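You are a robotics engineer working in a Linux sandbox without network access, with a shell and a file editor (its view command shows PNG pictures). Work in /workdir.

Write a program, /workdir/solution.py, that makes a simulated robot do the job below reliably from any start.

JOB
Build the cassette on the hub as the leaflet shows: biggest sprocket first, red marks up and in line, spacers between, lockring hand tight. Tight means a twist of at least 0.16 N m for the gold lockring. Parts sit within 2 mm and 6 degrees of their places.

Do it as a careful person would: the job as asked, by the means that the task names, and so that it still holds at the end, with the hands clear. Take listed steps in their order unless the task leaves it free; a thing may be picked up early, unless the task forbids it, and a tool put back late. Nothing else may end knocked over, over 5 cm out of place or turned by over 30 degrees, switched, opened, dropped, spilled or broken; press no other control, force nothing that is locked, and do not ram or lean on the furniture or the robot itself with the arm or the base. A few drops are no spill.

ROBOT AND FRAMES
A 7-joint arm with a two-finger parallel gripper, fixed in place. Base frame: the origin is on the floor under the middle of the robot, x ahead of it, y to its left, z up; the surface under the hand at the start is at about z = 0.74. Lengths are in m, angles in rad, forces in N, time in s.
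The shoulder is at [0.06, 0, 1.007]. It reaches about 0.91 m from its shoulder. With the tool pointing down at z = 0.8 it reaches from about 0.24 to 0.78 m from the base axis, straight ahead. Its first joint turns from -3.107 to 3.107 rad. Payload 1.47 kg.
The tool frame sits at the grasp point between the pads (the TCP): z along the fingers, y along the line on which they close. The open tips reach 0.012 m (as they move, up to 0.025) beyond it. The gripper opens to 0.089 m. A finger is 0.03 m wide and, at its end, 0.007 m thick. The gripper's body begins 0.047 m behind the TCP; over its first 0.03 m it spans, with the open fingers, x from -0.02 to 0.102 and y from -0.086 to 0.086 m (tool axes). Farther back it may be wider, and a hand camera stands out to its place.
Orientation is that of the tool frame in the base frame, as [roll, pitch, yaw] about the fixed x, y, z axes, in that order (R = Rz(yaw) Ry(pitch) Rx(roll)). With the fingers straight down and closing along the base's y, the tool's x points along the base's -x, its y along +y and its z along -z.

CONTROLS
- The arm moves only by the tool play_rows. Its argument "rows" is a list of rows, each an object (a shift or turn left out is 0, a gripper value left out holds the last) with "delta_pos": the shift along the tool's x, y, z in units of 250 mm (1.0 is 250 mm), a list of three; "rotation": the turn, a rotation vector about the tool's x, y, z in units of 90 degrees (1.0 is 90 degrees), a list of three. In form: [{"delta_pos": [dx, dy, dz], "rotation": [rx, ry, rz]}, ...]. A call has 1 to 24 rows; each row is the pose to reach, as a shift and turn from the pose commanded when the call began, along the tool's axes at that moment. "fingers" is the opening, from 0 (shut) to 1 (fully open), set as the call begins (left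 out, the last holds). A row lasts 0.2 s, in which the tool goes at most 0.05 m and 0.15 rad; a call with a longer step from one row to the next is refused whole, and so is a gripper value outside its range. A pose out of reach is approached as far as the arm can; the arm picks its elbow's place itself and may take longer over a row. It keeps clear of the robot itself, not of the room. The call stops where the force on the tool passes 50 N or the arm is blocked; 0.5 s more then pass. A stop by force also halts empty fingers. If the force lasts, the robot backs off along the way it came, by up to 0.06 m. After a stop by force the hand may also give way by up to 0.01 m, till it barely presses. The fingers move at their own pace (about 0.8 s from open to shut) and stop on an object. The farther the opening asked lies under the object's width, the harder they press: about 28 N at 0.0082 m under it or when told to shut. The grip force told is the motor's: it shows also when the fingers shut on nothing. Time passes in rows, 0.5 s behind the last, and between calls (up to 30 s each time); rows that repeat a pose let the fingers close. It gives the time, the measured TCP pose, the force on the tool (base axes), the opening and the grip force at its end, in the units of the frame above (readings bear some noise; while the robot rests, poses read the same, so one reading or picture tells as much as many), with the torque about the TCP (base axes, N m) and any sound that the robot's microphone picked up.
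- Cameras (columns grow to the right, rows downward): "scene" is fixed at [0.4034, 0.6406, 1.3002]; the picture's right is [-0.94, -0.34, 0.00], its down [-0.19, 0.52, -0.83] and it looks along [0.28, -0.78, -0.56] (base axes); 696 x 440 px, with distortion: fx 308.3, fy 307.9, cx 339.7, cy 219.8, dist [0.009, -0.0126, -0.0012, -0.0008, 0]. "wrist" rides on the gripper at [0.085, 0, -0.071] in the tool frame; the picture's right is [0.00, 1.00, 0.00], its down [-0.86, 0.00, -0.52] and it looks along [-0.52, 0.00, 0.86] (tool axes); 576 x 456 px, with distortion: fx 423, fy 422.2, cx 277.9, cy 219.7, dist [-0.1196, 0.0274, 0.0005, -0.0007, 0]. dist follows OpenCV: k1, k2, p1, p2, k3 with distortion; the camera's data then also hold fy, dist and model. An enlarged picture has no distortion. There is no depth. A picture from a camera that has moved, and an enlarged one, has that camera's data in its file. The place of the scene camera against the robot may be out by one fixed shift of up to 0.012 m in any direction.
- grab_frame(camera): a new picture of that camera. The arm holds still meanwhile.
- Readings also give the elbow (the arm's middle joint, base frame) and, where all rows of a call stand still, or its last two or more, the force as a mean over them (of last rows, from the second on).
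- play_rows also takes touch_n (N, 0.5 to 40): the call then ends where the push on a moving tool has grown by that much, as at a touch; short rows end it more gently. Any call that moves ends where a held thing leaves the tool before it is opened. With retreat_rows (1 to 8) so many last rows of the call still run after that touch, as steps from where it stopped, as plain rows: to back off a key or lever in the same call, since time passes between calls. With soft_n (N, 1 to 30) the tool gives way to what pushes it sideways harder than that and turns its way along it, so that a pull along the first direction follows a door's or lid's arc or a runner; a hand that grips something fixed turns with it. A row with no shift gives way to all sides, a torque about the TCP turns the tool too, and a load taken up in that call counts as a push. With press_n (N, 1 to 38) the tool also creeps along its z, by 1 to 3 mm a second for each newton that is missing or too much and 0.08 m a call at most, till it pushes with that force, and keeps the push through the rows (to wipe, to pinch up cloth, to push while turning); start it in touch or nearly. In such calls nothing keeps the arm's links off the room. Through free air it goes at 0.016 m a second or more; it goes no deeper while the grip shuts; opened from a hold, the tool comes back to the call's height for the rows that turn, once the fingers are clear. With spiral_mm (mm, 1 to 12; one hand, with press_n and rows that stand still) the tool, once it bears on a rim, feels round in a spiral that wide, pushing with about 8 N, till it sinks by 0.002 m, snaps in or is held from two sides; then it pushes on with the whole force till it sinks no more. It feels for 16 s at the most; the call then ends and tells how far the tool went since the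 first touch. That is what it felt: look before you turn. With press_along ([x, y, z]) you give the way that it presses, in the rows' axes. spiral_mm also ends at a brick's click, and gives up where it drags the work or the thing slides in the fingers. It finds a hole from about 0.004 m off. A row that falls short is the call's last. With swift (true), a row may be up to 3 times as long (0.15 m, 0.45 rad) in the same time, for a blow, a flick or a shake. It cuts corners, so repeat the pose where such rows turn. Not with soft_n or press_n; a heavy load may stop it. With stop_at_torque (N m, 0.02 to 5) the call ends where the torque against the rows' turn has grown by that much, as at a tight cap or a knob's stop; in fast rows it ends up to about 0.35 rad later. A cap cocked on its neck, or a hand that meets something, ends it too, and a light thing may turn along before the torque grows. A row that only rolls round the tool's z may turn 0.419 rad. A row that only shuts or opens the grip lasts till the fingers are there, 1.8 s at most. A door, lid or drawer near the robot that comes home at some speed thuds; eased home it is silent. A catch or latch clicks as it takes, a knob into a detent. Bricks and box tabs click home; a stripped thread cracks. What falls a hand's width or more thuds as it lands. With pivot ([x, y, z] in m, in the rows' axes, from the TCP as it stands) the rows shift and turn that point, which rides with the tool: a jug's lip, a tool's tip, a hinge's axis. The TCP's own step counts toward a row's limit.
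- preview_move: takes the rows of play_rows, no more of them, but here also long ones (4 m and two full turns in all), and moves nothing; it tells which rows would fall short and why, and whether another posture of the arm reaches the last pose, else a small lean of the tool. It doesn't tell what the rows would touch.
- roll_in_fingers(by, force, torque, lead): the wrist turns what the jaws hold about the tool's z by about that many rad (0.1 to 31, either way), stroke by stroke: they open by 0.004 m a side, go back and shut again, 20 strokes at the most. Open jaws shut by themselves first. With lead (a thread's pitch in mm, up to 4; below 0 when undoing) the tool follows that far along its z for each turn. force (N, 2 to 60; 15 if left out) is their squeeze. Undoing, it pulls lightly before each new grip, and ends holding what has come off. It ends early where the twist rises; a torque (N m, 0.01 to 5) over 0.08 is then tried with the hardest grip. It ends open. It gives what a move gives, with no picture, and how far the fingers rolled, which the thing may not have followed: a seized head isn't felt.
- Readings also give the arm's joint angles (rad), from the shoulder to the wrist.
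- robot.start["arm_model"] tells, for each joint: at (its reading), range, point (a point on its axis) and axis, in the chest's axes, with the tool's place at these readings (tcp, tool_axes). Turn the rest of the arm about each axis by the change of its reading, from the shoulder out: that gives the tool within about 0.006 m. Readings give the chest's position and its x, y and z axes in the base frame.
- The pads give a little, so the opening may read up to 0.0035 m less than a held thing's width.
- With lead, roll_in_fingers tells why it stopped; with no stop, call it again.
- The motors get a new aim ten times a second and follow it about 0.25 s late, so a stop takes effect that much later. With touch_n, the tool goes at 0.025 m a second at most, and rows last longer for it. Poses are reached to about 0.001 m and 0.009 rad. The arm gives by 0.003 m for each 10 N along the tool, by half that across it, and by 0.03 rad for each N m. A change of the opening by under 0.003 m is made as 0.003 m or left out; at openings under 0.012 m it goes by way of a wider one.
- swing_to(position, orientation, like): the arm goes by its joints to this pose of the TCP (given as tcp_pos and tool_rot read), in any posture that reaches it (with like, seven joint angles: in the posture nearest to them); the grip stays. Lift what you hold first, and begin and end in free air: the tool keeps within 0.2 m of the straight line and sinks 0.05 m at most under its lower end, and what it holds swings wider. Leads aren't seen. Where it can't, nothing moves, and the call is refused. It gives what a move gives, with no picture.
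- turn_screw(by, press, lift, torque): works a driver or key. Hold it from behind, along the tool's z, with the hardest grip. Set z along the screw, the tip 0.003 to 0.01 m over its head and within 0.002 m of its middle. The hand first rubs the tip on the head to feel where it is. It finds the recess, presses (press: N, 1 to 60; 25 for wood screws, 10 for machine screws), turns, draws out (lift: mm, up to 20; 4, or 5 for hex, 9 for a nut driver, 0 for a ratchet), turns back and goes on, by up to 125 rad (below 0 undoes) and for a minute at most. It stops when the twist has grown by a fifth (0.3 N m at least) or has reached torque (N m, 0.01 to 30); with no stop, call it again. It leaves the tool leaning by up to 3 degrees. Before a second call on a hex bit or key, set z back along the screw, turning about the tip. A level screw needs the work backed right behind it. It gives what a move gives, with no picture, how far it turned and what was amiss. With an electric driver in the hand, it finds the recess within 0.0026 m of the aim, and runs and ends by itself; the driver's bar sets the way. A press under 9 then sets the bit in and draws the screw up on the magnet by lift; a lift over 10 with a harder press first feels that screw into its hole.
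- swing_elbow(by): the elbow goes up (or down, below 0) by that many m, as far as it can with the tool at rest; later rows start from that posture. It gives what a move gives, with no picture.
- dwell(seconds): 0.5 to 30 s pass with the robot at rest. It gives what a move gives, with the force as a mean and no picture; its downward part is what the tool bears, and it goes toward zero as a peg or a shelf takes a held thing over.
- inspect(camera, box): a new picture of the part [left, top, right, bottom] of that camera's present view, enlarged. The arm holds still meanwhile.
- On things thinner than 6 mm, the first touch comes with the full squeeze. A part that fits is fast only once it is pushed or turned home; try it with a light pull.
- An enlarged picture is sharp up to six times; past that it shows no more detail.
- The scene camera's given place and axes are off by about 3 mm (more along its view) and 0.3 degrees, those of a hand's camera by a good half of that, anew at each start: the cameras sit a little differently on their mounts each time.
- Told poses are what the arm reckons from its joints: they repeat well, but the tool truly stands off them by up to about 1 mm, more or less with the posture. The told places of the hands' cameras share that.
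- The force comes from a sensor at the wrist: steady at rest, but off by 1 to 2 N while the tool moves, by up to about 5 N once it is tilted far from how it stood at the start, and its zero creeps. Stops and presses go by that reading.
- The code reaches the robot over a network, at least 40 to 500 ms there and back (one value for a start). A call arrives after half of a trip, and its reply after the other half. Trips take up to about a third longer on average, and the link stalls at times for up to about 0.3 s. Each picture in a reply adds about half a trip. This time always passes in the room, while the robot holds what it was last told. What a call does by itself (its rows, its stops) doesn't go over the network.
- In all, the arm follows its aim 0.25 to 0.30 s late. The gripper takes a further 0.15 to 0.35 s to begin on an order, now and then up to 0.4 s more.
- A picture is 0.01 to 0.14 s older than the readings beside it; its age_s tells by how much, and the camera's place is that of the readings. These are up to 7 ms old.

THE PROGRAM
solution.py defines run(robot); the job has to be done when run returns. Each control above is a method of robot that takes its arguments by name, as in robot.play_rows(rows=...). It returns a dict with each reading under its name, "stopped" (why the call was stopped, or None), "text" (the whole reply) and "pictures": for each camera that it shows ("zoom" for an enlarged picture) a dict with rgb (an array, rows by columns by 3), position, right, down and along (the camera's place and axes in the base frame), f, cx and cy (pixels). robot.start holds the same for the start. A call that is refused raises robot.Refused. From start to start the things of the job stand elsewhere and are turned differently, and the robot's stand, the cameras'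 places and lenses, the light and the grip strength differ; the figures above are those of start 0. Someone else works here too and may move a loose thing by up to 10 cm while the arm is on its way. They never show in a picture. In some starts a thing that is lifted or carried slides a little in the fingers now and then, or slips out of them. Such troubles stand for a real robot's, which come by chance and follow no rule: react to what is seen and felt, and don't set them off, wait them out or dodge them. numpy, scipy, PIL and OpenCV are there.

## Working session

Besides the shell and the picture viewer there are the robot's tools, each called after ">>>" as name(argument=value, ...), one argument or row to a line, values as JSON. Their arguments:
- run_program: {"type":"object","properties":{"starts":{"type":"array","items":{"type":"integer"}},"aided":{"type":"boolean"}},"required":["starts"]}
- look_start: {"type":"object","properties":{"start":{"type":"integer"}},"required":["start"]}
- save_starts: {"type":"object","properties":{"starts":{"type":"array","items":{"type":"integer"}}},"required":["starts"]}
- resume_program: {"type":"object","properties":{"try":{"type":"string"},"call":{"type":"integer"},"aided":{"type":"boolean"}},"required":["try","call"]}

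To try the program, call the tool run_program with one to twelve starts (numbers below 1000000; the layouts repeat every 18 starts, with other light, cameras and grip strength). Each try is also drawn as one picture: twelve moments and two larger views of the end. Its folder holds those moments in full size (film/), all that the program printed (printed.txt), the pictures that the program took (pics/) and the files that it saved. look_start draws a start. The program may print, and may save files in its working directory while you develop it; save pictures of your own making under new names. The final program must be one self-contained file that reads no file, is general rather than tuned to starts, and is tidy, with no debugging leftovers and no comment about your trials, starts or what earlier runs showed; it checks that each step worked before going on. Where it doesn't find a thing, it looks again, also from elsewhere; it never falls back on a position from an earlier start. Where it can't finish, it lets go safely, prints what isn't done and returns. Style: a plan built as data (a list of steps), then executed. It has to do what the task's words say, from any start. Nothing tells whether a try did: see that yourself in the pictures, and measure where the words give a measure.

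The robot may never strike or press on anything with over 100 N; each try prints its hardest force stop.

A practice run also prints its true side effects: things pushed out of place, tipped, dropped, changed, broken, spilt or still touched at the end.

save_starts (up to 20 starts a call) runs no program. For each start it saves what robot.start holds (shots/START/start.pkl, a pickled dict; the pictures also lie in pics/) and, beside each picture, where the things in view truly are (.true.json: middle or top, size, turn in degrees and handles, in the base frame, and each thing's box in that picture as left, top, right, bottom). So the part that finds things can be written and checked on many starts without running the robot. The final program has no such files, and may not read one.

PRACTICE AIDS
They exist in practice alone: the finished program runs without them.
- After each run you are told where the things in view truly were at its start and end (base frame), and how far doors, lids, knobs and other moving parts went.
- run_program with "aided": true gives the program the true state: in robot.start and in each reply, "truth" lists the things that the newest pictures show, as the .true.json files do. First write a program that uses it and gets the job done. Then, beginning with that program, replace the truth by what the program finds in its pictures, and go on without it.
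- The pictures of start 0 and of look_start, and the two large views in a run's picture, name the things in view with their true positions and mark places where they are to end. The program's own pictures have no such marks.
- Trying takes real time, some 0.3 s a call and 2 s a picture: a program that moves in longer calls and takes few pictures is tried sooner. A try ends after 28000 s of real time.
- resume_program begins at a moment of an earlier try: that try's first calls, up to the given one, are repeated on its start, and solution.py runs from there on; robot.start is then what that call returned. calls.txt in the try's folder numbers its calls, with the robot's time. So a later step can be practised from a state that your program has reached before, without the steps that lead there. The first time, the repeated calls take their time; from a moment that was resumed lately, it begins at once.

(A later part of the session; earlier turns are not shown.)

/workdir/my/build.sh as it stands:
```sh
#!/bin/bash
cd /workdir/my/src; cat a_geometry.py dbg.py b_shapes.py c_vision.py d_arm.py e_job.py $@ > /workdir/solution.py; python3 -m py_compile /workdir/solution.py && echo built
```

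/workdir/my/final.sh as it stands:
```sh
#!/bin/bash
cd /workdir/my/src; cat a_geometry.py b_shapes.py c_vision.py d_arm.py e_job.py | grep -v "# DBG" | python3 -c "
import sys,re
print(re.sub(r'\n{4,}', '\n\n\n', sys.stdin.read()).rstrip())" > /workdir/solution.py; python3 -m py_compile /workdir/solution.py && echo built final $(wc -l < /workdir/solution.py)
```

```bash
cd /workdir && grep -v "mean force" runs/075_start4020/log.txt | cut -c1-200 | head -70
```

```text
===== spacer
TROUBLE
  looking at [641.  26. 771.] 238.1
   locate spacer [638.38  59.74 763.51] yaw -0.0 tilt [-2.86 35.06] share 0.76 True shift [-0.62  0.74 15.51] level 0.68
  grip: cost 54.3 wrists 66 3 lean 38 gap -3.6 hublean 3 slant 5.4
  above t 265.5 p [635.2  65.3 820.1] err [-0.09  0.2   0.24  2.09  0.83 -3.55] F [0.7, 0.3, 0.7] T [0.02, 0.13, -0.06] w 0.0528 g 0.0 q [-0.23  1.98]
   locate spacer [638.23  59.46 764.53] yaw -0.0 tilt [-3.31 35.3 ] share 0.78 True shift [-0.15 -0.29  1.02] level 0.00
  grip: cost 53.8 wrists 66 3 lean 38 gap -3.5 hublean 2 slant 5.3
  grip: cost 0 wrists -84 0 lean 0 gap BORE
  down -0.7 t 281.4 p [638.9  71.4 784.8] err [ 0.35  0.33 -0.7  -0.    3.59  0.2 ] F [0.8, 0.5, 0.0] T [-0.08, 0.15, 0.02] w 0.0091 g 0.2 q [ 0.28 -1.31]
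  grip t 282.8 p [639.   71.3 785.5] err [ 0.45  0.23 -0.   -0.    1.59  0.2 ] F [1.0, 0.3, 0.4] T [-0.05, 0.15, 0.02] w 0.0239 g 0.1 q [ 0.28 -1.31]
   between 0.73 [ 0.66 -0.66  0.75  2.37 11.11 -6.62]
  weight 0.20 of 0.00
   between 0.81 [ -0.32   0.01  -0.62   3.42  26.27 -19.57]
  awkward? strain 296.3 lean 38 roll -1 overhang 4.4
  put back: cost 0.4 lean 38
   between 0.99 [ 0.01  0.01  0.33 20.71  0.21 -1.34]
   locate spacer [631.16 117.83 803.12] yaw -40.3 tilt [ 0.28 -1.72] share 0.00 True shift [ 0.06 -0.03  0.16] level 0.34
   note: ["stopped in row 10: the force on the tool changed by as much as was asked; the commanded pose now lies on the row's line, as far along as the tool got"]
  back 6.2 t 295.6 p [629.5 116.3 802.6] err [-0.21  0.85  0.    3.91 -0.08  0.44] F [0.8, 0.1, 0.5] T [-0.03, 0.13, 0.06] w 0.0239 g 0.0 q [ 0.62 -1.7 ]
TROUBLE the spacer has to be gripped afresh
  grip: cost 1.1 wrists -130 -91 lean 0 gap 10.2 hublean 0 slant 0.0
  above t 309.5 p [630.9 118.2 823.5] err [-0.02  0.5  -0.13 -2.49 -0.59  1.06] F [0.6, 0.6, 0.0] T [-0.1, 0.1, 0.01] w 0.0528 g 0.1 q [ 0.46 -2.06]
   locate spacer [631.3  118.59 772.61] yaw -40.2 tilt [ 0.29 -0.13] share 0.77 True shift [0.38 0.89 0.07] level 0.00
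  grip: cost 1.1 wrists -130 -91 lean 0 gap 11.1 hublean -0 slant 0.0
  down 0.3 t 314.4 p [631.8 119.  792. ] err [ 0.5   0.41  0.29 -2.49 -0.59  1.06] F [0.3, 0.4, 0.3] T [-0.07, 0.06, 0.01] w 0.0528 g 0.0 q [ 0.44 -2.04]
  grip t 316.0 p [631.6 118.9 792. ] err [ 0.3   0.31  0.29 -2.49 -0.59  1.06] F [0.4, 0.6, 0.4] T [-0.09, 0.08, 0.02] w 0.0411 g 28.6 q [ 0.44 -2.04]
  weight 0.00 of 0.00
  awkward? strain 0.0 lean -0 roll -0 overhang 4.8
  sight t 321.4 p [718.4 172.5 907.8] err [-0.13 -0.15  0.22  0.9  -1.63  4.1 ] F [0.4, 0.6, 0.2] T [-0.09, 0.07, 0.0] w 0.0411 g 28.2 q [ 0.36 -1.55]
   hub [701.68 221.9  859.54] yaw -135.0 tilt [ 0.01 -0.02] share 0.92 moved [ 1.04 -0.29 -0.28]
   locate spacer [718.24 172.67 888.6 ] yaw -71.8 tilt [-0.14 -0.14] share 0.79 True shift [ 0.3  -0.17  0.28] level 0.00
  over t 325.3 p [701.6 222.7 896.3] err [-0.17  0.42  0.29  1.7  -3.2   4.11] F [0.7, 0.5, 0.0] T [-0.09, 0.13, 0.0] w 0.0411 g 28.0 q [ 0.36 -1.46]
   locate spacer [701.5  222.34 877.15] yaw -71.8 tilt [-0.06 -0.15] share 0.80 True shift [-0.02  0.06  0.08] level 0.00
   drift [-0.42  0.09 -0.01] side [-0.34 -0.13  0.  ] share 0.70
  hover t 328.4 p [700.9 222.1 884.3] err [-0.53  0.    0.37  1.6  -2.22  4.1 ] F [0.3, 0.6, -0.2] T [-0.08, 0.07, 0.0] w 0.0411 g 28.2 q [ 0.36 -1.46]
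  off axis [-0.48  0.03  5.73]
  insert -26.7 goal -28.2 seat -31.0 t 332.6 p [701.2 222.1 851.9] err [-0.23  0.    0.19  1.6  -2.22  4.1 ] F [0.6, 0.5, 0.3] T [-0.09, 0.09, 0.0] w 0.0411 g 27.2 q [ 0.36 -1.45]
   hub [701.7  221.72 859.56] yaw -135.0 tilt [ 0.02 -0.02] share 0.91 moved [ 0.02 -0.19  0.02]
   rim blue 0.00
   locate spacer [701.87 221.27 857.12] yaw -135.0 tilt [ 0.1  -0.43] share 0.00 True shift [ 0.17 -0.44 -2.45] level 0.34
   blue [1.   1.   1.   1.   1.   1.   0.75 0.58 0.5  0.5  0.42]
```

```bash
cd /workdir/my && rm -rf src_v7 && cp -r src src_v7 && ./final.sh && cp ../solution.py final_v7.py && awk 'length>120' ../solution.py | head; python3 -m pyflakes ../solution.py 2>/dev/null | head; ./build.sh
```

```text
built final 1578
built
```

>>> run_program(
  starts=[6000,6001,6002,6003,6004,6005,6006,6007,6008,6009,6010,6011],
)

```text
start 6000: the program ran to its end; ended at 785 s after 436 calls; force stops 0; side effects: none; picture: runs/076_start6000/film.png
truly, at the start (base frame, m): twenty-one tooth sprocket middle [0.281, 0.3, 0.777], turned -62.0 degrees; blue spacer middle [0.501, 0.056, 0.771], turned -38.0 degrees; nineteen tooth sprocket middle [0.357, 0.215, 0.777], turned -60.0 degrees; blue spacer middle [0.552, 0.016, 0.771], turned -38.0 degrees; seventeen tooth sprocket middle [0.427, 0.141, 0.777], turned -24.0 degrees; blue spacer middle [0.602, -0.024, 0.771], turned -38.0 degrees; sixteen tooth sprocket middle [0.36, 0.379, 0.777], turned -74.0 degrees; blue spacer middle [0.541, 0.106, 0.771], turned -38.0 degrees; fifteen tooth sprocket middle [0.422, 0.301, 0.777], turned -39.0 degrees; blue spacer middle [0.591, 0.066, 0.771], turned -38.0 degrees; fourteen tooth sprocket middle [0.489, 0.223,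 0.777], turned -30.0 degrees; blue spacer middle [0.641, 0.026, 0.771], turned -38.0 degrees; thirteen tooth sprocket middle [0.433, 0.439, 0.777], turned -68.0 degrees; blue spacer middle [0.581, 0.156, 0.771], turned -38.0 degrees; twelve tooth sprocket middle [0.494, 0.365, 0.777], turned -77.0 degrees; blue spacer middle [0.631, 0.116, 0.771], turned -38.0 degrees
truly, at the end (base frame, m): twenty-one tooth sprocket middle [0.701, 0.221, 0.825], turned -45.0 degrees; blue spacer middle [0.702, 0.221, 0.852], turned 20.0 degrees; nineteen tooth sprocket middle [0.701, 0.221, 0.829], turned -45.0 degrees; seventeen tooth sprocket middle [0.701, 0.221, 0.833], turned -45.0 degrees; blue spacer middle [0.702, 0.221, 0.856], turned 20.0 degrees; sixteen tooth sprocket middle [0.702, 0.221, 0.837], turned -45.0 degrees; fifteen tooth sprocket middle [0.702, 0.221, 0.842], turned -45.0 degrees; fourteen tooth sprocket middle [0.702, 0.221, 0.846], turned -45.0 degrees; thirteen tooth sprocket middle [0.701, 0.221, 0.85], turned -45.0 degrees; twelve tooth sprocket middle [0.701, 0.221, 0.854], turned -45.0 degrees; eleven tooth sprocket middle [0.702, 0.221, 0.858], turned -45.0 degrees; gold lockring middle [0.702, 0.22, 0.862], turned -64.0 degrees; spacer board middle [0.591, 0.066, 0.757], turned -38.0 degrees; sprocket board middle [0.423, 0.294, 0.76], turned -46.0 degrees; white parts box lid flap middle [0.735, 0.018, 0.741], turned to 0.0 degrees (shut 90.0, open 0.0); leaflet middle [0.776, 0.453, 0.873], turned -63.0 degrees
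truly, parts that move: white parts box lid flap turns from 90 (shut) to 0 (open) degrees: 0 at the start, 0 to 0 on the way, 0 at the end
The cassette is built and its lockring is tight.

start 6001: the program ran to its end; ended at 854 s after 495 calls; force stops 0; side effects: none; picture: runs/076_start6001/film.png
truly, at the start (base frame, m): twenty-one tooth sprocket middle [0.378, 0.313, 0.777], turned -62.0 degrees; blue spacer middle [0.584, 0.062, 0.771], turned -39.0 degrees; nineteen tooth sprocket middle [0.456, 0.23, 0.777], turned -59.0 degrees; blue spacer middle [0.633, 0.021, 0.771], turned -39.0 degrees; seventeen tooth sprocket middle [0.527, 0.156, 0.777], turned -23.0 degrees; blue spacer middle [0.683, -0.019, 0.771], turned -39.0 degrees; sixteen tooth sprocket middle [0.456, 0.394, 0.777], turned -74.0 degrees; blue spacer middle [0.624, 0.112, 0.771], turned -39.0 degrees; fifteen tooth sprocket middle [0.52, 0.316, 0.777], turned -38.0 degrees; blue spacer middle [0.674, 0.071, 0.771], turned -39.0 degrees; fourteen tooth sprocket middle [0.588, 0.24, 0.777], turned -29.0 degrees; blue spacer middle [0.723, 0.03, 0.771], turned -39.0 degrees; thirteen tooth sprocket middle [0.528, 0.455, 0.777], turned -67.0 degrees; blue spacer middle [0.665, 0.161, 0.771], turned -39.0 degrees; twelve tooth sprocket middle [0.59, 0.381, 0.777], turned -76.0 degrees; blue spacer middle [0.714, 0.121, 0.771], turned -39.0 degrees
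truly, at the end (base frame, m): twenty-one tooth sprocket middle [0.772, 0.221, 0.825], turned -45.0 degrees; nineteen tooth sprocket middle [0.772, 0.221, 0.829], turned -45.0 degrees; seventeen tooth sprocket middle [0.772, 0.221, 0.833], turned -46.0 degrees; blue spacer middle [0.772, 0.22, 0.856], turned -70.0 degrees; sixteen tooth sprocket middle [0.772, 0.221, 0.837], turned -44.0 degrees; fifteen tooth sprocket middle [0.772, 0.221, 0.842], turned -45.0 degrees; fourteen tooth sprocket middle [0.772, 0.221, 0.846], turned -45.0 degrees; thirteen tooth sprocket middle [0.772, 0.221, 0.85], turned -45.0 degrees; twelve tooth sprocket middle [0.772, 0.221, 0.854], turned -45.0 degrees; eleven tooth sprocket middle [0.772, 0.22, 0.858], turned -45.0 degrees; gold lockring middle [0.772, 0.22, 0.862], turned -135.0 degrees; spacer board middle [0.673, 0.071, 0.757], turned -39.0 degrees; sprocket board middle [0.521, 0.309, 0.76], turned -45.0 degrees; white parts box lid flap middle [0.805, 0.018, 0.741], turned to 0.0 degrees (shut 90.0, open 0.0); leaflet middle [0.875, 0.432, 0.873], turned -34.0 degrees; white parts box left lid wing middle [0.79, -0.113, 0.741], turned to 0.0 degrees (shut 90.0, open 0.0)
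truly, parts that move: white parts box lid flap turns from 90 (shut) to 0 (open) degrees: 0 at the start, 0 to 0 on the way, 0 at the end; white parts box left lid wing turns from 90 (shut) to 0 (open) degrees: 0 at the start, 0 to 0 on the way, 0 at the end
The cassette is built and its lockring is tight.

start 6002: the program ran to its end; ended at 860 s after 472 calls; force stops 0; side effects: none; picture: runs/076_start6002/film.png
truly, at the start (base frame, m): twenty-one tooth sprocket middle [0.308, 0.054, 0.777], turned -105.0 degrees; blue spacer middle [0.321, -0.272, 0.771], turned -88.0 degrees; nineteen tooth sprocket middle [0.308, -0.06, 0.777], turned -102.0 degrees; blue spacer middle [0.323, -0.336, 0.771], turned -88.0 degrees; seventeen tooth sprocket middle [0.309, -0.162, 0.777], turned -66.0 degrees; blue spacer middle [0.325, -0.4, 0.771], turned -88.0 degrees; sixteen tooth sprocket middle [0.42, 0.059, 0.777], turned -117.0 degrees; blue spacer middle [0.385, -0.27, 0.771], turned -88.0 degrees; fifteen tooth sprocket middle [0.413, -0.041, 0.777], turned -81.0 degrees; blue spacer middle [0.387, -0.334, 0.771], turned -88.0 degrees; fourteen tooth sprocket middle [0.41, -0.143, 0.777], turned -72.0 degrees; blue spacer middle [0.389, -0.397, 0.771], turned -88.0 degrees; thirteen tooth sprocket middle [0.514, 0.054, 0.777], turned -110.0 degrees; blue spacer middle [0.449, -0.267, 0.771], turned -88.0 degrees; twelve tooth sprocket middle [0.509, -0.042, 0.777], turned -119.0 degrees; blue spacer middle [0.451, -0.331, 0.771], turned -88.0 degrees
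truly, at the end (base frame, m): twenty-one tooth sprocket middle [0.552, -0.29, 0.825], turned -89.0 degrees; nineteen tooth sprocket middle [0.552, -0.29, 0.829], turned -90.0 degrees; blue spacer middle [0.552, -0.29, 0.852], turned -30.0 degrees; seventeen tooth sprocket middle [0.552, -0.29, 0.833], turned -89.0 degrees; blue spacer middle [0.552, -0.29, 0.856], turned -30.0 degrees; sixteen tooth sprocket middle [0.552, -0.29, 0.837], turned -90.0 degrees; fifteen tooth sprocket middle [0.552, -0.29, 0.842], turned -90.0 degrees; fourteen tooth sprocket middle [0.552, -0.29, 0.846], turned -89.0 degrees; thirteen tooth sprocket middle [0.552, -0.29, 0.85], turned -90.0 degrees; twelve tooth sprocket middle [0.552, -0.29, 0.854], turned -90.0 degrees; eleven tooth sprocket middle [0.552, -0.29, 0.858], turned -90.0 degrees; gold lockring middle [0.552, -0.29, 0.862], turned 13.0 degrees; spacer board middle [0.387, -0.333, 0.757], turned -88.0 degrees; leaflet middle [0.79, -0.201, 0.873], turned -107.0 degrees; white parts box lid flap middle [0.432, -0.457, 0.741], turned to 0.0 degrees (shut 90.0, open 0.0); sprocket board middle [0.409, -0.047, 0.76], turned -88.0 degrees
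truly, parts that move: white parts box lid flap turns from 90 (shut) to 0 (open) degrees: 0 at the start, 0 to 0 on the way, 0 at the end
The cassette is built and its lockring is tight.

start 6003: the program ran to its end; ended at 797 s after 446 calls; force stops 0; side effects: none; picture: runs/076_start6003/film.png
truly, at the start (base frame, m): twenty-one tooth sprocket middle [0.202, 0.349, 0.777], turned -62.0 degrees; blue spacer middle [0.406, 0.102, 0.771], turned -44.0 degrees; nineteen tooth sprocket middle [0.279, 0.265, 0.777], turned -59.0 degrees; blue spacer middle [0.452, 0.057, 0.771], turned -44.0 degrees; seventeen tooth sprocket middle [0.35, 0.192, 0.777], turned -23.0 degrees; blue spacer middle [0.498, 0.013, 0.771], turned -44.0 degrees; sixteen tooth sprocket middle [0.279, 0.429, 0.777], turned -74.0 degrees; blue spacer middle [0.45, 0.148, 0.771], turned -44.0 degrees; fifteen tooth sprocket middle [0.343, 0.352, 0.777], turned -38.0 degrees; blue spacer middle [0.496, 0.103, 0.771], turned -44.0 degrees; fourteen tooth sprocket middle [0.411, 0.275, 0.777], turned -29.0 degrees; blue spacer middle [0.542, 0.059, 0.771], turned -44.0 degrees; thirteen tooth sprocket middle [0.352, 0.49, 0.777], turned -67.0 degrees; blue spacer middle [0.494, 0.194, 0.771], turned -44.0 degrees; twelve tooth sprocket middle [0.414, 0.417, 0.777], turned -76.0 degrees; blue spacer middle [0.541, 0.149, 0.771], turned -44.0 degrees
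truly, at the end (base frame, m): twenty-one tooth sprocket middle [0.596, 0.256, 0.825], turned -45.0 degrees; nineteen tooth sprocket middle [0.596, 0.256, 0.829], turned -44.0 degrees; blue spacer middle [0.596, 0.255, 0.852], turned -60.0 degrees; seventeen tooth sprocket middle [0.595, 0.256, 0.833], turned -45.0 degrees; blue spacer middle [0.596, 0.256, 0.856], turned 30.0 degrees; sixteen tooth sprocket middle [0.596, 0.256, 0.837], turned -44.0 degrees; fifteen tooth sprocket middle [0.596, 0.256, 0.842], turned -44.0 degrees; fourteen tooth sprocket middle [0.595, 0.256, 0.846], turned -45.0 degrees; thirteen tooth sprocket middle [0.595, 0.256, 0.85], turned -45.0 degrees; twelve tooth sprocket middle [0.595, 0.256, 0.854], turned -45.0 degrees; eleven tooth sprocket middle [0.596, 0.256, 0.858], turned -45.0 degrees; gold lockring middle [0.596, 0.255, 0.862], turned -64.0 degrees; spacer board middle [0.496, 0.104, 0.757], turned -44.0 degrees; white parts box lid flap middle [0.629, 0.053, 0.741], turned to 0.0 degrees (shut 90.0, open 0.0); leaflet middle [0.667, 0.499, 0.873], turned -43.0 degrees; sprocket board middle [0.344, 0.344, 0.76], turned -45.0 degrees
truly, parts that move: white parts box lid flap turns from 90 (shut) to 0 (open) degrees: 0 at the start, 0 to 0 on the way, 0 at the end
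The cassette is built and its lockring is tight.

start 6004: the program ran to its end; ended at 796 s after 438 calls; force stops 0; side effects: none; picture: runs/076_start6004/film.png
truly, at the start (base frame, m): twenty-one tooth sprocket middle [0.272, 0.349, 0.777], turned -62.0 degrees; blue spacer middle [0.468, 0.096, 0.771], turned -42.0 degrees; nineteen tooth sprocket middle [0.35, 0.265, 0.777], turned -59.0 degrees; blue spacer middle [0.516, 0.053, 0.771], turned -42.0 degrees; seventeen tooth sprocket middle [0.421, 0.192, 0.777], turned -23.0 degrees; blue spacer middle [0.563, 0.01, 0.771], turned -42.0 degrees; sixteen tooth sprocket middle [0.35, 0.429, 0.777], turned -74.0 degrees; blue spacer middle [0.511, 0.144, 0.771], turned -42.0 degrees; fifteen tooth sprocket middle [0.414, 0.352, 0.777], turned -38.0 degrees; blue spacer middle [0.559, 0.101, 0.771], turned -42.0 degrees; fourteen tooth sprocket middle [0.482, 0.275, 0.777], turned -29.0 degrees; blue spacer middle [0.606, 0.058, 0.771], turned -42.0 degrees; thirteen tooth sprocket middle [0.422, 0.49, 0.777], turned -67.0 degrees; blue spacer middle [0.554, 0.191, 0.771], turned -42.0 degrees; twelve tooth sprocket middle [0.484, 0.417, 0.777], turned -76.0 degrees; blue spacer middle [0.602, 0.148, 0.771], turned -42.0 degrees
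truly, at the end (base frame, m): twenty-one tooth sprocket middle [0.666, 0.256, 0.825], turned -45.0 degrees; blue spacer middle [0.667, 0.255, 0.852], turned -70.0 degrees; nineteen tooth sprocket middle [0.666, 0.256, 0.829], turned -45.0 degrees; seventeen tooth sprocket middle [0.666, 0.256, 0.833], turned -45.0 degrees; blue spacer middle [0.666, 0.256, 0.856], turned -69.0 degrees; sixteen tooth sprocket middle [0.666, 0.256, 0.837], turned -45.0 degrees; fifteen tooth sprocket middle [0.666, 0.256, 0.842], turned -45.0 degrees; fourteen tooth sprocket middle [0.666, 0.256, 0.846], turned -45.0 degrees; thirteen tooth sprocket middle [0.666, 0.256, 0.85], turned -45.0 degrees; twelve tooth sprocket middle [0.666, 0.256, 0.854], turned -45.0 degrees; eleven tooth sprocket middle [0.667, 0.256, 0.858], turned -45.0 degrees; gold lockring middle [0.666, 0.256, 0.862], turned 58.0 degrees; spacer board middle [0.558, 0.101, 0.757], turned -42.0 degrees; leaflet middle [0.706, 0.435, 0.873], turned -42.0 degrees; sprocket board middle [0.415, 0.344, 0.76], turned -45.0 degrees; white parts box lid flap middle [0.699, 0.053, 0.741], turned to 0.0 degrees (shut 90.0, open 0.0)
truly, parts that move: white parts box lid flap turns from 90 (shut) to 0 (open) degrees: 0 at the start, 0 to 0 on the way, 0 at the end
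The cassette is built and its lockring is tight.

start 6005: the program ran to its end; ended at 969 s after 531 calls; force stops 0; side effects: none; picture: runs/076_start6005/film.png
truly, at the start (base frame, m): twenty-one tooth sprocket middle [0.364, 0.379, 0.777], turned -64.0 degrees; blue spacer middle [0.574, 0.151, 0.771], turned -43.0 degrees; nineteen tooth sprocket middle [0.438, 0.293, 0.777], turned -62.0 degrees; blue spacer middle [0.621, 0.108, 0.771], turned -43.0 degrees; seventeen tooth sprocket middle [0.505, 0.216, 0.777], turned -26.0 degrees; blue spacer middle [0.668, 0.064, 0.771], turned -43.0 degrees; sixteen tooth sprocket middle [0.445, 0.457, 0.777], turned -76.0 degrees; blue spacer middle [0.618, 0.198, 0.771], turned -43.0 degrees; fifteen tooth sprocket middle [0.505, 0.376, 0.777], turned -40.0 degrees; blue spacer middle [0.665, 0.155, 0.771], turned -43.0 degrees; fourteen tooth sprocket middle [0.57, 0.297, 0.777], turned -32.0 degrees; blue spacer middle [0.711, 0.111, 0.771], turned -43.0 degrees; thirteen tooth sprocket middle [0.52, 0.514, 0.777], turned -69.0 degrees; blue spacer middle [0.661, 0.245, 0.771], turned -43.0 degrees; twelve tooth sprocket middle [0.579, 0.438, 0.777], turned -79.0 degrees; blue spacer middle [0.708, 0.202, 0.771], turned -43.0 degrees
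truly, at the end (base frame, m): twenty-one tooth sprocket middle [0.772, 0.292, 0.825], turned -46.0 degrees; blue spacer middle [0.772, 0.291, 0.852], turned -70.0 degrees; nineteen tooth sprocket middle [0.772, 0.292, 0.829], turned -45.0 degrees; seventeen tooth sprocket middle [0.772, 0.291, 0.833], turned -45.0 degrees; blue spacer middle [0.773, 0.292, 0.856], turned 20.0 degrees; sixteen tooth sprocket middle [0.772, 0.292, 0.837], turned -45.0 degrees; fifteen tooth sprocket middle [0.772, 0.292, 0.842], turned -45.0 degrees; fourteen tooth sprocket middle [0.772, 0.292, 0.846], turned -45.0 degrees; thirteen tooth sprocket middle [0.772, 0.291, 0.85], turned -45.0 degrees; twelve tooth sprocket middle [0.772, 0.292, 0.854], turned -45.0 degrees; eleven tooth sprocket middle [0.772, 0.291, 0.858], turned -45.0 degrees; gold lockring middle [0.773, 0.291, 0.862], turned -46.0 degrees; spacer board middle [0.664, 0.155, 0.757], turned -43.0 degrees; sprocket board middle [0.506, 0.369, 0.76], turned -47.0 degrees; white parts box lid flap middle [0.805, 0.089, 0.741], turned to 0.0 degrees (shut 90.0, open 0.0); white parts box left lid wing middle [0.79, -0.043, 0.741], turned to 0.0 degrees (shut 90.0, open 0.0)
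truly, parts that move: white parts box lid flap turns from 90 (shut) to 0 (open) degrees: 0 at the start, 0 to 0 on the way, 0 at the end; white parts box left lid wing turns from 90 (shut) to 0 (open) degrees: 0 at the start, 0 to 0 on the way, 0 at the end
Trying to screw the lockring tight: the fingers aren't on the lockring
The cassette is built and its lockring is tight.

start 6006: the program ran to its end; ended at 839 s after 442 calls; force stops 0; side effects: none; picture: runs/076_start6006/film.png
truly, at the start (base frame, m): twenty-one tooth sprocket middle [0.272, 0.349, 0.777], turned -62.0 degrees; blue spacer middle [0.475, 0.107, 0.771], turned -46.0 degrees; nineteen tooth sprocket middle [0.35, 0.265, 0.777], turned -59.0 degrees; blue spacer middle [0.52, 0.061, 0.771], turned -46.0 degrees; seventeen tooth sprocket middle [0.421, 0.192, 0.777], turned -23.0 degrees; blue spacer middle [0.564, 0.015, 0.771], turned -46.0 degrees; sixteen tooth sprocket middle [0.35, 0.429, 0.777], turned -74.0 degrees; blue spacer middle [0.521, 0.151, 0.771], turned -46.0 degrees; fifteen tooth sprocket middle [0.414, 0.352, 0.777], turned -38.0 degrees; blue spacer middle [0.566, 0.106, 0.771], turned -46.0 degrees; fourteen tooth sprocket middle [0.481, 0.275, 0.777], turned -29.0 degrees; blue spacer middle [0.61, 0.06, 0.771], turned -46.0 degrees; thirteen tooth sprocket middle [0.422, 0.49, 0.777], turned -67.0 degrees; blue spacer middle [0.567, 0.196, 0.771], turned -46.0 degrees; twelve tooth sprocket middle [0.484, 0.417, 0.777], turned -76.0 degrees; blue spacer middle [0.611, 0.15, 0.771], turned -46.0 degrees
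truly, at the end (base frame, m): twenty-one tooth sprocket middle [0.666, 0.256, 0.825], turned -45.0 degrees; nineteen tooth sprocket middle [0.666, 0.256, 0.829], turned -45.0 degrees; blue spacer middle [0.666, 0.255, 0.852], turned -70.0 degrees; seventeen tooth sprocket middle [0.666, 0.256, 0.833], turned -45.0 degrees; blue spacer middle [0.667, 0.256, 0.856], turned 20.0 degrees; sixteen tooth sprocket middle [0.666, 0.256, 0.837], turned -45.0 degrees; fifteen tooth sprocket middle [0.666, 0.256, 0.842], turned -46.0 degrees; fourteen tooth sprocket middle [0.666, 0.256, 0.846], turned -45.0 degrees; thirteen tooth sprocket middle [0.666, 0.256, 0.85], turned -45.0 degrees; twelve tooth sprocket middle [0.666, 0.256, 0.854], turned -45.0 degrees; eleven tooth sprocket middle [0.666, 0.257, 0.858], turned -45.0 degrees; gold lockring middle [0.666, 0.256, 0.862], turned -70.0 degrees; spacer board middle [0.565, 0.106, 0.757], turned -46.0 degrees; sprocket board middle [0.415, 0.344, 0.76], turned -45.0 degrees; white parts box lid flap middle [0.699, 0.053, 0.741], turned to 0.0 degrees (shut 90.0, open 0.0); white parts box lid middle [0.759, -0.007, 0.741], turned to -0.0 degrees (shut 90.0, open 0.0)
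truly, parts that move: white parts box lid flap turns from 90 (shut) to 0 (open) degrees: 0 at the start, 0 to 0 on the way, 0 at the end; white parts box lid turns from 90 (shut) to 0 (open) degrees: -0 at the start, -0 to -0 on the way, -0 at the end
The cassette is built and its lockring is tight.

start 6007: the program ran to its end; ended at 824 s after 445 calls; force stops 0; side effects: none; picture: runs/076_start6007/film.png
truly, at the start (base frame, m): twenty-one tooth sprocket middle [0.263, 0.416, 0.777], turned -61.0 degrees; blue spacer middle [0.488, 0.19, 0.771], turned -43.0 degrees; nineteen tooth sprocket middle [0.342, 0.334, 0.777], turned -58.0 degrees; blue spacer middle [0.534, 0.146, 0.771], turned -43.0 degrees; seventeen tooth sprocket middle [0.414, 0.262, 0.777], turned -22.0 degrees; blue spacer middle [0.581, 0.102, 0.771], turned -43.0 degrees; sixteen tooth sprocket middle [0.339, 0.498, 0.777], turned -72.0 degrees; blue spacer middle [0.532, 0.237, 0.771], turned -43.0 degrees; fifteen tooth sprocket middle [0.404, 0.422, 0.777], turned -37.0 degrees; blue spacer middle [0.578, 0.193, 0.771], turned -43.0 degrees; fourteen tooth sprocket middle [0.473, 0.347, 0.777], turned -28.0 degrees; blue spacer middle [0.625, 0.149, 0.771], turned -43.0 degrees; thirteen tooth sprocket middle [0.41, 0.561, 0.777], turned -66.0 degrees; blue spacer middle [0.576, 0.283, 0.771], turned -43.0 degrees; twelve tooth sprocket middle [0.474, 0.488, 0.777], turned -75.0 degrees; blue spacer middle [0.622, 0.239, 0.771], turned -43.0 degrees
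truly, at the end (base frame, m): twenty-one tooth sprocket middle [0.666, 0.327, 0.825], turned -45.0 degrees; blue spacer middle [0.667, 0.326, 0.852], turned -60.0 degrees; nineteen tooth sprocket middle [0.666, 0.327, 0.829], turned -44.0 degrees; seventeen tooth sprocket middle [0.666, 0.327, 0.833], turned -45.0 degrees; blue spacer middle [0.666, 0.326, 0.856], turned -60.0 degrees; sixteen tooth sprocket middle [0.666, 0.327, 0.837], turned -45.0 degrees; fifteen tooth sprocket middle [0.666, 0.327, 0.842], turned -45.0 degrees; fourteen tooth sprocket middle [0.666, 0.327, 0.846], turned -44.0 degrees; thirteen tooth sprocket middle [0.666, 0.327, 0.85], turned -45.0 degrees; twelve tooth sprocket middle [0.666, 0.327, 0.854], turned -45.0 degrees; eleven tooth sprocket middle [0.666, 0.327, 0.858], turned -45.0 degrees; gold lockring middle [0.667, 0.327, 0.862], turned 16.0 degrees; spacer board middle [0.578, 0.193, 0.757], turned -43.0 degrees; sprocket board middle [0.406, 0.415, 0.76], turned -44.0 degrees; white parts box lid flap middle [0.699, 0.124, 0.741], turned to 0.0 degrees (shut 90.0, open 0.0); leaflet middle [0.706, 0.574, 0.873], turned -54.0 degrees
truly, parts that move: white parts box lid flap turns from 90 (shut) to 0 (open) degrees: 0 at the start, 0 to 0 on the way, 0 at the end
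The cassette is built and its lockring is tight.

start 6008: the program ran to its end; ended at 913 s after 534 calls; force stops 0; side effects: none; picture: runs/076_start6008/film.png
truly, at the start (base frame, m): twenty-one tooth sprocket middle [0.366, 0.376, 0.777], turned -66.0 degrees; blue spacer middle [0.578, 0.138, 0.771], turned -43.0 degrees; nineteen tooth sprocket middle [0.437, 0.287, 0.777], turned -64.0 degrees; blue spacer middle [0.625, 0.094, 0.771], turned -43.0 degrees; seventeen tooth sprocket middle [0.502, 0.209, 0.777], turned -27.0 degrees; blue spacer middle [0.672, 0.05, 0.771], turned -43.0 degrees; sixteen tooth sprocket middle [0.45, 0.451, 0.777], turned -78.0 degrees; blue spacer middle [0.621, 0.184, 0.771], turned -43.0 degrees; fifteen tooth sprocket middle [0.507, 0.368, 0.777], turned -42.0 degrees; blue spacer middle [0.668, 0.141, 0.771], turned -43.0 degrees; fourteen tooth sprocket middle [0.569, 0.287, 0.777], turned -33.0 degrees; blue spacer middle [0.715, 0.097, 0.771], turned -43.0 degrees; thirteen tooth sprocket middle [0.526, 0.506, 0.777], turned -71.0 degrees; blue spacer middle [0.665, 0.231, 0.771], turned -43.0 degrees; twelve tooth sprocket middle [0.583, 0.428, 0.777], turned -81.0 degrees; blue spacer middle [0.712, 0.188, 0.771], turned -43.0 degrees
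truly, at the end (base frame, m): twenty-one tooth sprocket middle [0.772, 0.292, 0.825], turned -45.0 degrees; blue spacer middle [0.772, 0.291, 0.852], turned -70.0 degrees; nineteen tooth sprocket middle [0.772, 0.292, 0.829], turned -45.0 degrees; seventeen tooth sprocket middle [0.772, 0.291, 0.833], turned -46.0 degrees; blue spacer middle [0.772, 0.291, 0.856], turned -69.0 degrees; sixteen tooth sprocket middle [0.772, 0.292, 0.837], turned -45.0 degrees; fifteen tooth sprocket middle [0.772, 0.291, 0.842], turned -45.0 degrees; fourteen tooth sprocket middle [0.772, 0.292, 0.846], turned -45.0 degrees; thirteen tooth sprocket middle [0.772, 0.292, 0.85], turned -45.0 degrees; twelve tooth sprocket middle [0.772, 0.292, 0.854], turned -45.0 degrees; eleven tooth sprocket middle [0.772, 0.291, 0.858], turned -45.0 degrees; gold lockring middle [0.773, 0.291, 0.862], turned -23.0 degrees; spacer board middle [0.668, 0.141, 0.757], turned -43.0 degrees; sprocket board middle [0.508, 0.361, 0.76], turned -49.0 degrees; white parts box lid flap middle [0.805, 0.089, 0.741], turned to 0.0 degrees (shut 90.0, open 0.0); white parts box left lid wing middle [0.79, -0.043, 0.741], turned to 0.0 degrees (shut 90.0, open 0.0)
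truly, parts that move: white parts box lid flap turns from 90 (shut) to 0 (open) degrees: 0 at the start, 0 to 0 on the way, 0 at the end; white parts box left lid wing turns from 90 (shut) to 0 (open) degrees: 0 at the start, 0 to 0 on the way, 0 at the end
Trying to screw the lockring tight: it slipped out of the fingers
Trying to screw the lockring tight: the fingers aren't on the lockring
The cassette is built and its lockring is tight.

start 6009: the program ran to its end; ended at 1249 s after 590 calls; force stops 0; side effects: none; picture: runs/076_start6009/film.png
truly, at the start (base frame, m): twenty-one tooth sprocket middle [0.322, 0.392, 0.777], turned -64.0 degrees; blue spacer middle [0.527, 0.134, 0.771], turned -37.0 degrees; nineteen tooth sprocket middle [0.396, 0.306, 0.777], turned -62.0 degrees; blue spacer middle [0.578, 0.095, 0.771], turned -37.0 degrees; seventeen tooth sprocket middle [0.464, 0.23, 0.777], turned -25.0 degrees; blue spacer middle [0.629, 0.057, 0.771], turned -37.0 degrees; sixteen tooth sprocket middle [0.403, 0.47, 0.777], turned -76.0 degrees; blue spacer middle [0.565, 0.185, 0.771], turned -37.0 degrees; fifteen tooth sprocket middle [0.463, 0.389, 0.777], turned -40.0 degrees; blue spacer middle [0.616, 0.147, 0.771], turned -37.0 degrees; fourteen tooth sprocket middle [0.528, 0.31, 0.777], turned -31.0 degrees; blue spacer middle [0.668, 0.108, 0.771], turned -37.0 degrees; thirteen tooth sprocket middle [0.478, 0.527, 0.777], turned -69.0 degrees; blue spacer middle [0.603, 0.236, 0.771], turned -37.0 degrees; twelve tooth sprocket middle [0.537, 0.451, 0.777], turned -78.0 degrees; blue spacer middle [0.654, 0.198, 0.771], turned -37.0 degrees
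truly, at the end (base frame, m): twenty-one tooth sprocket middle [0.702, 0.292, 0.825], turned -45.0 degrees; blue spacer middle [0.702, 0.291, 0.852], turned 20.0 degrees; nineteen tooth sprocket middle [0.701, 0.291, 0.829], turned -45.0 degrees; seventeen tooth sprocket middle [0.701, 0.291, 0.833], turned -45.0 degrees; blue spacer middle [0.702, 0.291, 0.856], turned -69.0 degrees; sixteen tooth sprocket middle [0.701, 0.291, 0.837], turned -45.0 degrees; fifteen tooth sprocket middle [0.702, 0.291, 0.842], turned -45.0 degrees; fourteen tooth sprocket middle [0.702, 0.291, 0.846], turned -45.0 degrees; thirteen tooth sprocket middle [0.702, 0.291, 0.85], turned -46.0 degrees; twelve tooth sprocket middle [0.702, 0.292, 0.854], turned -45.0 degrees; eleven tooth sprocket middle [0.702, 0.292, 0.858], turned -45.0 degrees; gold lockring middle [0.702, 0.291, 0.862], turned -26.0 degrees; spacer board middle [0.616, 0.147, 0.757], turned -37.0 degrees; sprocket board middle [0.464, 0.382, 0.76], turned -47.0 degrees; white parts box lid flap middle [0.735, 0.088, 0.741], turned to 0.0 degrees (shut 90.0, open 0.0); leaflet middle [0.789, 0.504, 0.873], turned -56.0 degrees
truly, parts that move: white parts box lid flap turns from 90 (shut) to 0 (open) degrees: 0 at the start, 0 to 0 on the way, 0 at the end
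Trying to put on the 11-tooth sprocket: the 11-tooth sprocket isn't seated on the hub
Trying to put on the 11-tooth sprocket: the 11-tooth sprocket isn't seated on the hub
Trying to put on the 11-tooth sprocket: the 11-tooth sprocket sits too deep in the fingers
Trying to put on the 11-tooth sprocket: the 11-tooth sprocket has to be gripped afresh
The cassette is built and its lockring is tight.

start 6010: the program ran to its end; ended at 838 s after 445 calls; force stops 0; side effects: none; picture: runs/076_start6010/film.png
truly, at the start (base frame, m): twenty-one tooth sprocket middle [0.272, 0.349, 0.777], turned -62.0 degrees; blue spacer middle [0.494, 0.113, 0.771], turned -43.0 degrees; nineteen tooth sprocket middle [0.35, 0.265, 0.777], turned -59.0 degrees; blue spacer middle [0.541, 0.069, 0.771], turned -43.0 degrees; seventeen tooth sprocket middle [0.421, 0.192, 0.777], turned -23.0 degrees; blue spacer middle [0.588, 0.026, 0.771], turned -43.0 degrees; sixteen tooth sprocket middle [0.35, 0.429, 0.777], turned -74.0 degrees; blue spacer middle [0.537, 0.16, 0.771], turned -43.0 degrees; fifteen tooth sprocket middle [0.414, 0.352, 0.777], turned -38.0 degrees; blue spacer middle [0.584, 0.116, 0.771], turned -43.0 degrees; fourteen tooth sprocket middle [0.482, 0.275, 0.777], turned -29.0 degrees; blue spacer middle [0.631, 0.073, 0.771], turned -43.0 degrees; thirteen tooth sprocket middle [0.422, 0.49, 0.777], turned -67.0 degrees; blue spacer middle [0.581, 0.207, 0.771], turned -43.0 degrees; twelve tooth sprocket middle [0.484, 0.417, 0.777], turned -76.0 degrees; blue spacer middle [0.628, 0.163, 0.771], turned -43.0 degrees
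truly, at the end (base frame, m): twenty-one tooth sprocket middle [0.666, 0.256, 0.825], turned -45.0 degrees; blue spacer middle [0.667, 0.256, 0.852], turned 20.0 degrees; nineteen tooth sprocket middle [0.666, 0.256, 0.829], turned -45.0 degrees; seventeen tooth sprocket middle [0.666, 0.256, 0.833], turned -45.0 degrees; blue spacer middle [0.666, 0.255, 0.856], turned -71.0 degrees; sixteen tooth sprocket middle [0.666, 0.256, 0.837], turned -46.0 degrees; fifteen tooth sprocket middle [0.666, 0.256, 0.842], turned -45.0 degrees; fourteen tooth sprocket middle [0.666, 0.256, 0.846], turned -45.0 degrees; thirteen tooth sprocket middle [0.666, 0.256, 0.85], turned -45.0 degrees; twelve tooth sprocket middle [0.667, 0.256, 0.854], turned -45.0 degrees; eleven tooth sprocket middle [0.666, 0.256, 0.858], turned -45.0 degrees; gold lockring middle [0.666, 0.255, 0.862], turned -82.0 degrees; spacer board middle [0.584, 0.117, 0.757], turned -43.0 degrees; sprocket board middle [0.415, 0.344, 0.76], turned -45.0 degrees; white parts box lid flap middle [0.699, 0.053, 0.741], turned to 0.0 degrees (shut 90.0, open 0.0); white parts box lid middle [0.759, -0.007, 0.741], turned to -0.0 degrees (shut 90.0, open 0.0)
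truly, parts that move: white parts box lid flap turns from 90 (shut) to 0 (open) degrees: 0 at the start, 0 to 0 on the way, 0 at the end; white parts box lid turns from 90 (shut) to 0 (open) degrees: -0 at the start, -0 to -0 on the way, -0 at the end
Trying to put on the 15-tooth sprocket: it slipped out of the fingers
The cassette is built and its lockring is tight.

start 6011: the program ran to its end; ended at 1047 s after 553 calls; force stops 1, the hardest at 50 N; side effects: none; picture: runs/076_start6011/film.png
truly, at the start (base frame, m): twenty-one tooth sprocket middle [0.272, 0.419, 0.777], turned -62.0 degrees; blue spacer middle [0.477, 0.173, 0.771], turned -45.0 degrees; nineteen tooth sprocket middle [0.35, 0.336, 0.777], turned -59.0 degrees; blue spacer middle [0.522, 0.128, 0.771], turned -45.0 degrees; seventeen tooth sprocket middle [0.421, 0.263, 0.777], turned -23.0 degrees; blue spacer middle [0.568, 0.083, 0.771], turned -45.0 degrees; sixteen tooth sprocket middle [0.35, 0.5, 0.777], turned -74.0 degrees; blue spacer middle [0.522, 0.219, 0.771], turned -45.0 degrees; fifteen tooth sprocket middle [0.414, 0.422, 0.777], turned -38.0 degrees; blue spacer middle [0.567, 0.173, 0.771], turned -45.0 degrees; fourteen tooth sprocket middle [0.481, 0.346, 0.777], turned -29.0 degrees; blue spacer middle [0.613, 0.128, 0.771], turned -45.0 degrees; thirteen tooth sprocket middle [0.422, 0.561, 0.777], turned -67.0 degrees; blue spacer middle [0.567, 0.264, 0.771], turned -45.0 degrees; twelve tooth sprocket middle [0.484, 0.487, 0.777], turned -76.0 degrees; blue spacer middle [0.612, 0.219, 0.771], turned -45.0 degrees
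truly, at the end (base frame, m): twenty-one tooth sprocket middle [0.666, 0.327, 0.825], turned -45.0 degrees; nineteen tooth sprocket middle [0.666, 0.327, 0.829], turned -45.0 degrees; blue spacer middle [0.667, 0.326, 0.852], turned -60.0 degrees; seventeen tooth sprocket middle [0.666, 0.327, 0.833], turned -45.0 degrees; blue spacer middle [0.666, 0.327, 0.856], turned -64.0 degrees; sixteen tooth sprocket middle [0.666, 0.327, 0.837], turned -44.0 degrees; fifteen tooth sprocket middle [0.666, 0.327, 0.842], turned -45.0 degrees; fourteen tooth sprocket middle [0.666, 0.327, 0.846], turned -45.0 degrees; thirteen tooth sprocket middle [0.666, 0.327, 0.85], turned -45.0 degrees; twelve tooth sprocket middle [0.666, 0.327, 0.854], turned -45.0 degrees; eleven tooth sprocket middle [0.666, 0.327, 0.858], turned -45.0 degrees; gold lockring middle [0.666, 0.325, 0.865], turned -31.0 degrees; spacer board middle [0.567, 0.173, 0.757], turned -45.0 degrees; sprocket board middle [0.415, 0.415, 0.76], turned -45.0 degrees; white parts box lid flap middle [0.7, 0.124, 0.741], turned to -0.0 degrees (shut 90.0, open 0.0); white parts box lid middle [0.759, 0.064, 0.741], turned to 0.0 degrees (shut 90.0, open 0.0)
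truly, parts that move: white parts box lid flap turns from 90 (shut) to 0 (open) degrees: -0 at the start, -0 to -0 on the way, -0 at the end; white parts box lid turns from 90 (shut) to 0 (open) degrees: 0 at the start, 0 to 0 on the way, 0 at the end
Trying to put on the lockring: it slipped out of the fingers
Trying to put on the lockring: the fingers met something above the lockring
Trying to put on the lockring: the lockring isn't in the hand
Trying to put on the lockring: the lockring isn't seated on the hub
Trying to put on the lockring: the lockring isn't seated on the hub
Trying to screw the lockring tight: the fingers aren't on the lockring
Trying to screw the lockring tight: the fingers aren't on the lockring
Trying to screw the lockring tight: the fingers aren't on the lockring
Trying to screw the lockring tight: the fingers aren't on the lockring
Trying to screw the lockring tight: the fingers aren't on the lockring
Trying to screw the lockring tight: the fingers aren't on the lockring
Trying to screw the lockring tight: the fingers aren't on the lockring
Trying to screw the lockring tight: the fingers aren't on the lockring
Trying to screw the lockring tight: the fingers aren't on the lockring
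Trying to screw the lockring tight: the fingers aren't on the lockring
Trying to screw the lockring tight: the fingers aren't on the lockring
Trying to screw the lockring tight: it slipped out of the fingers
Not done: screw the lockring tight; take the hand away
```

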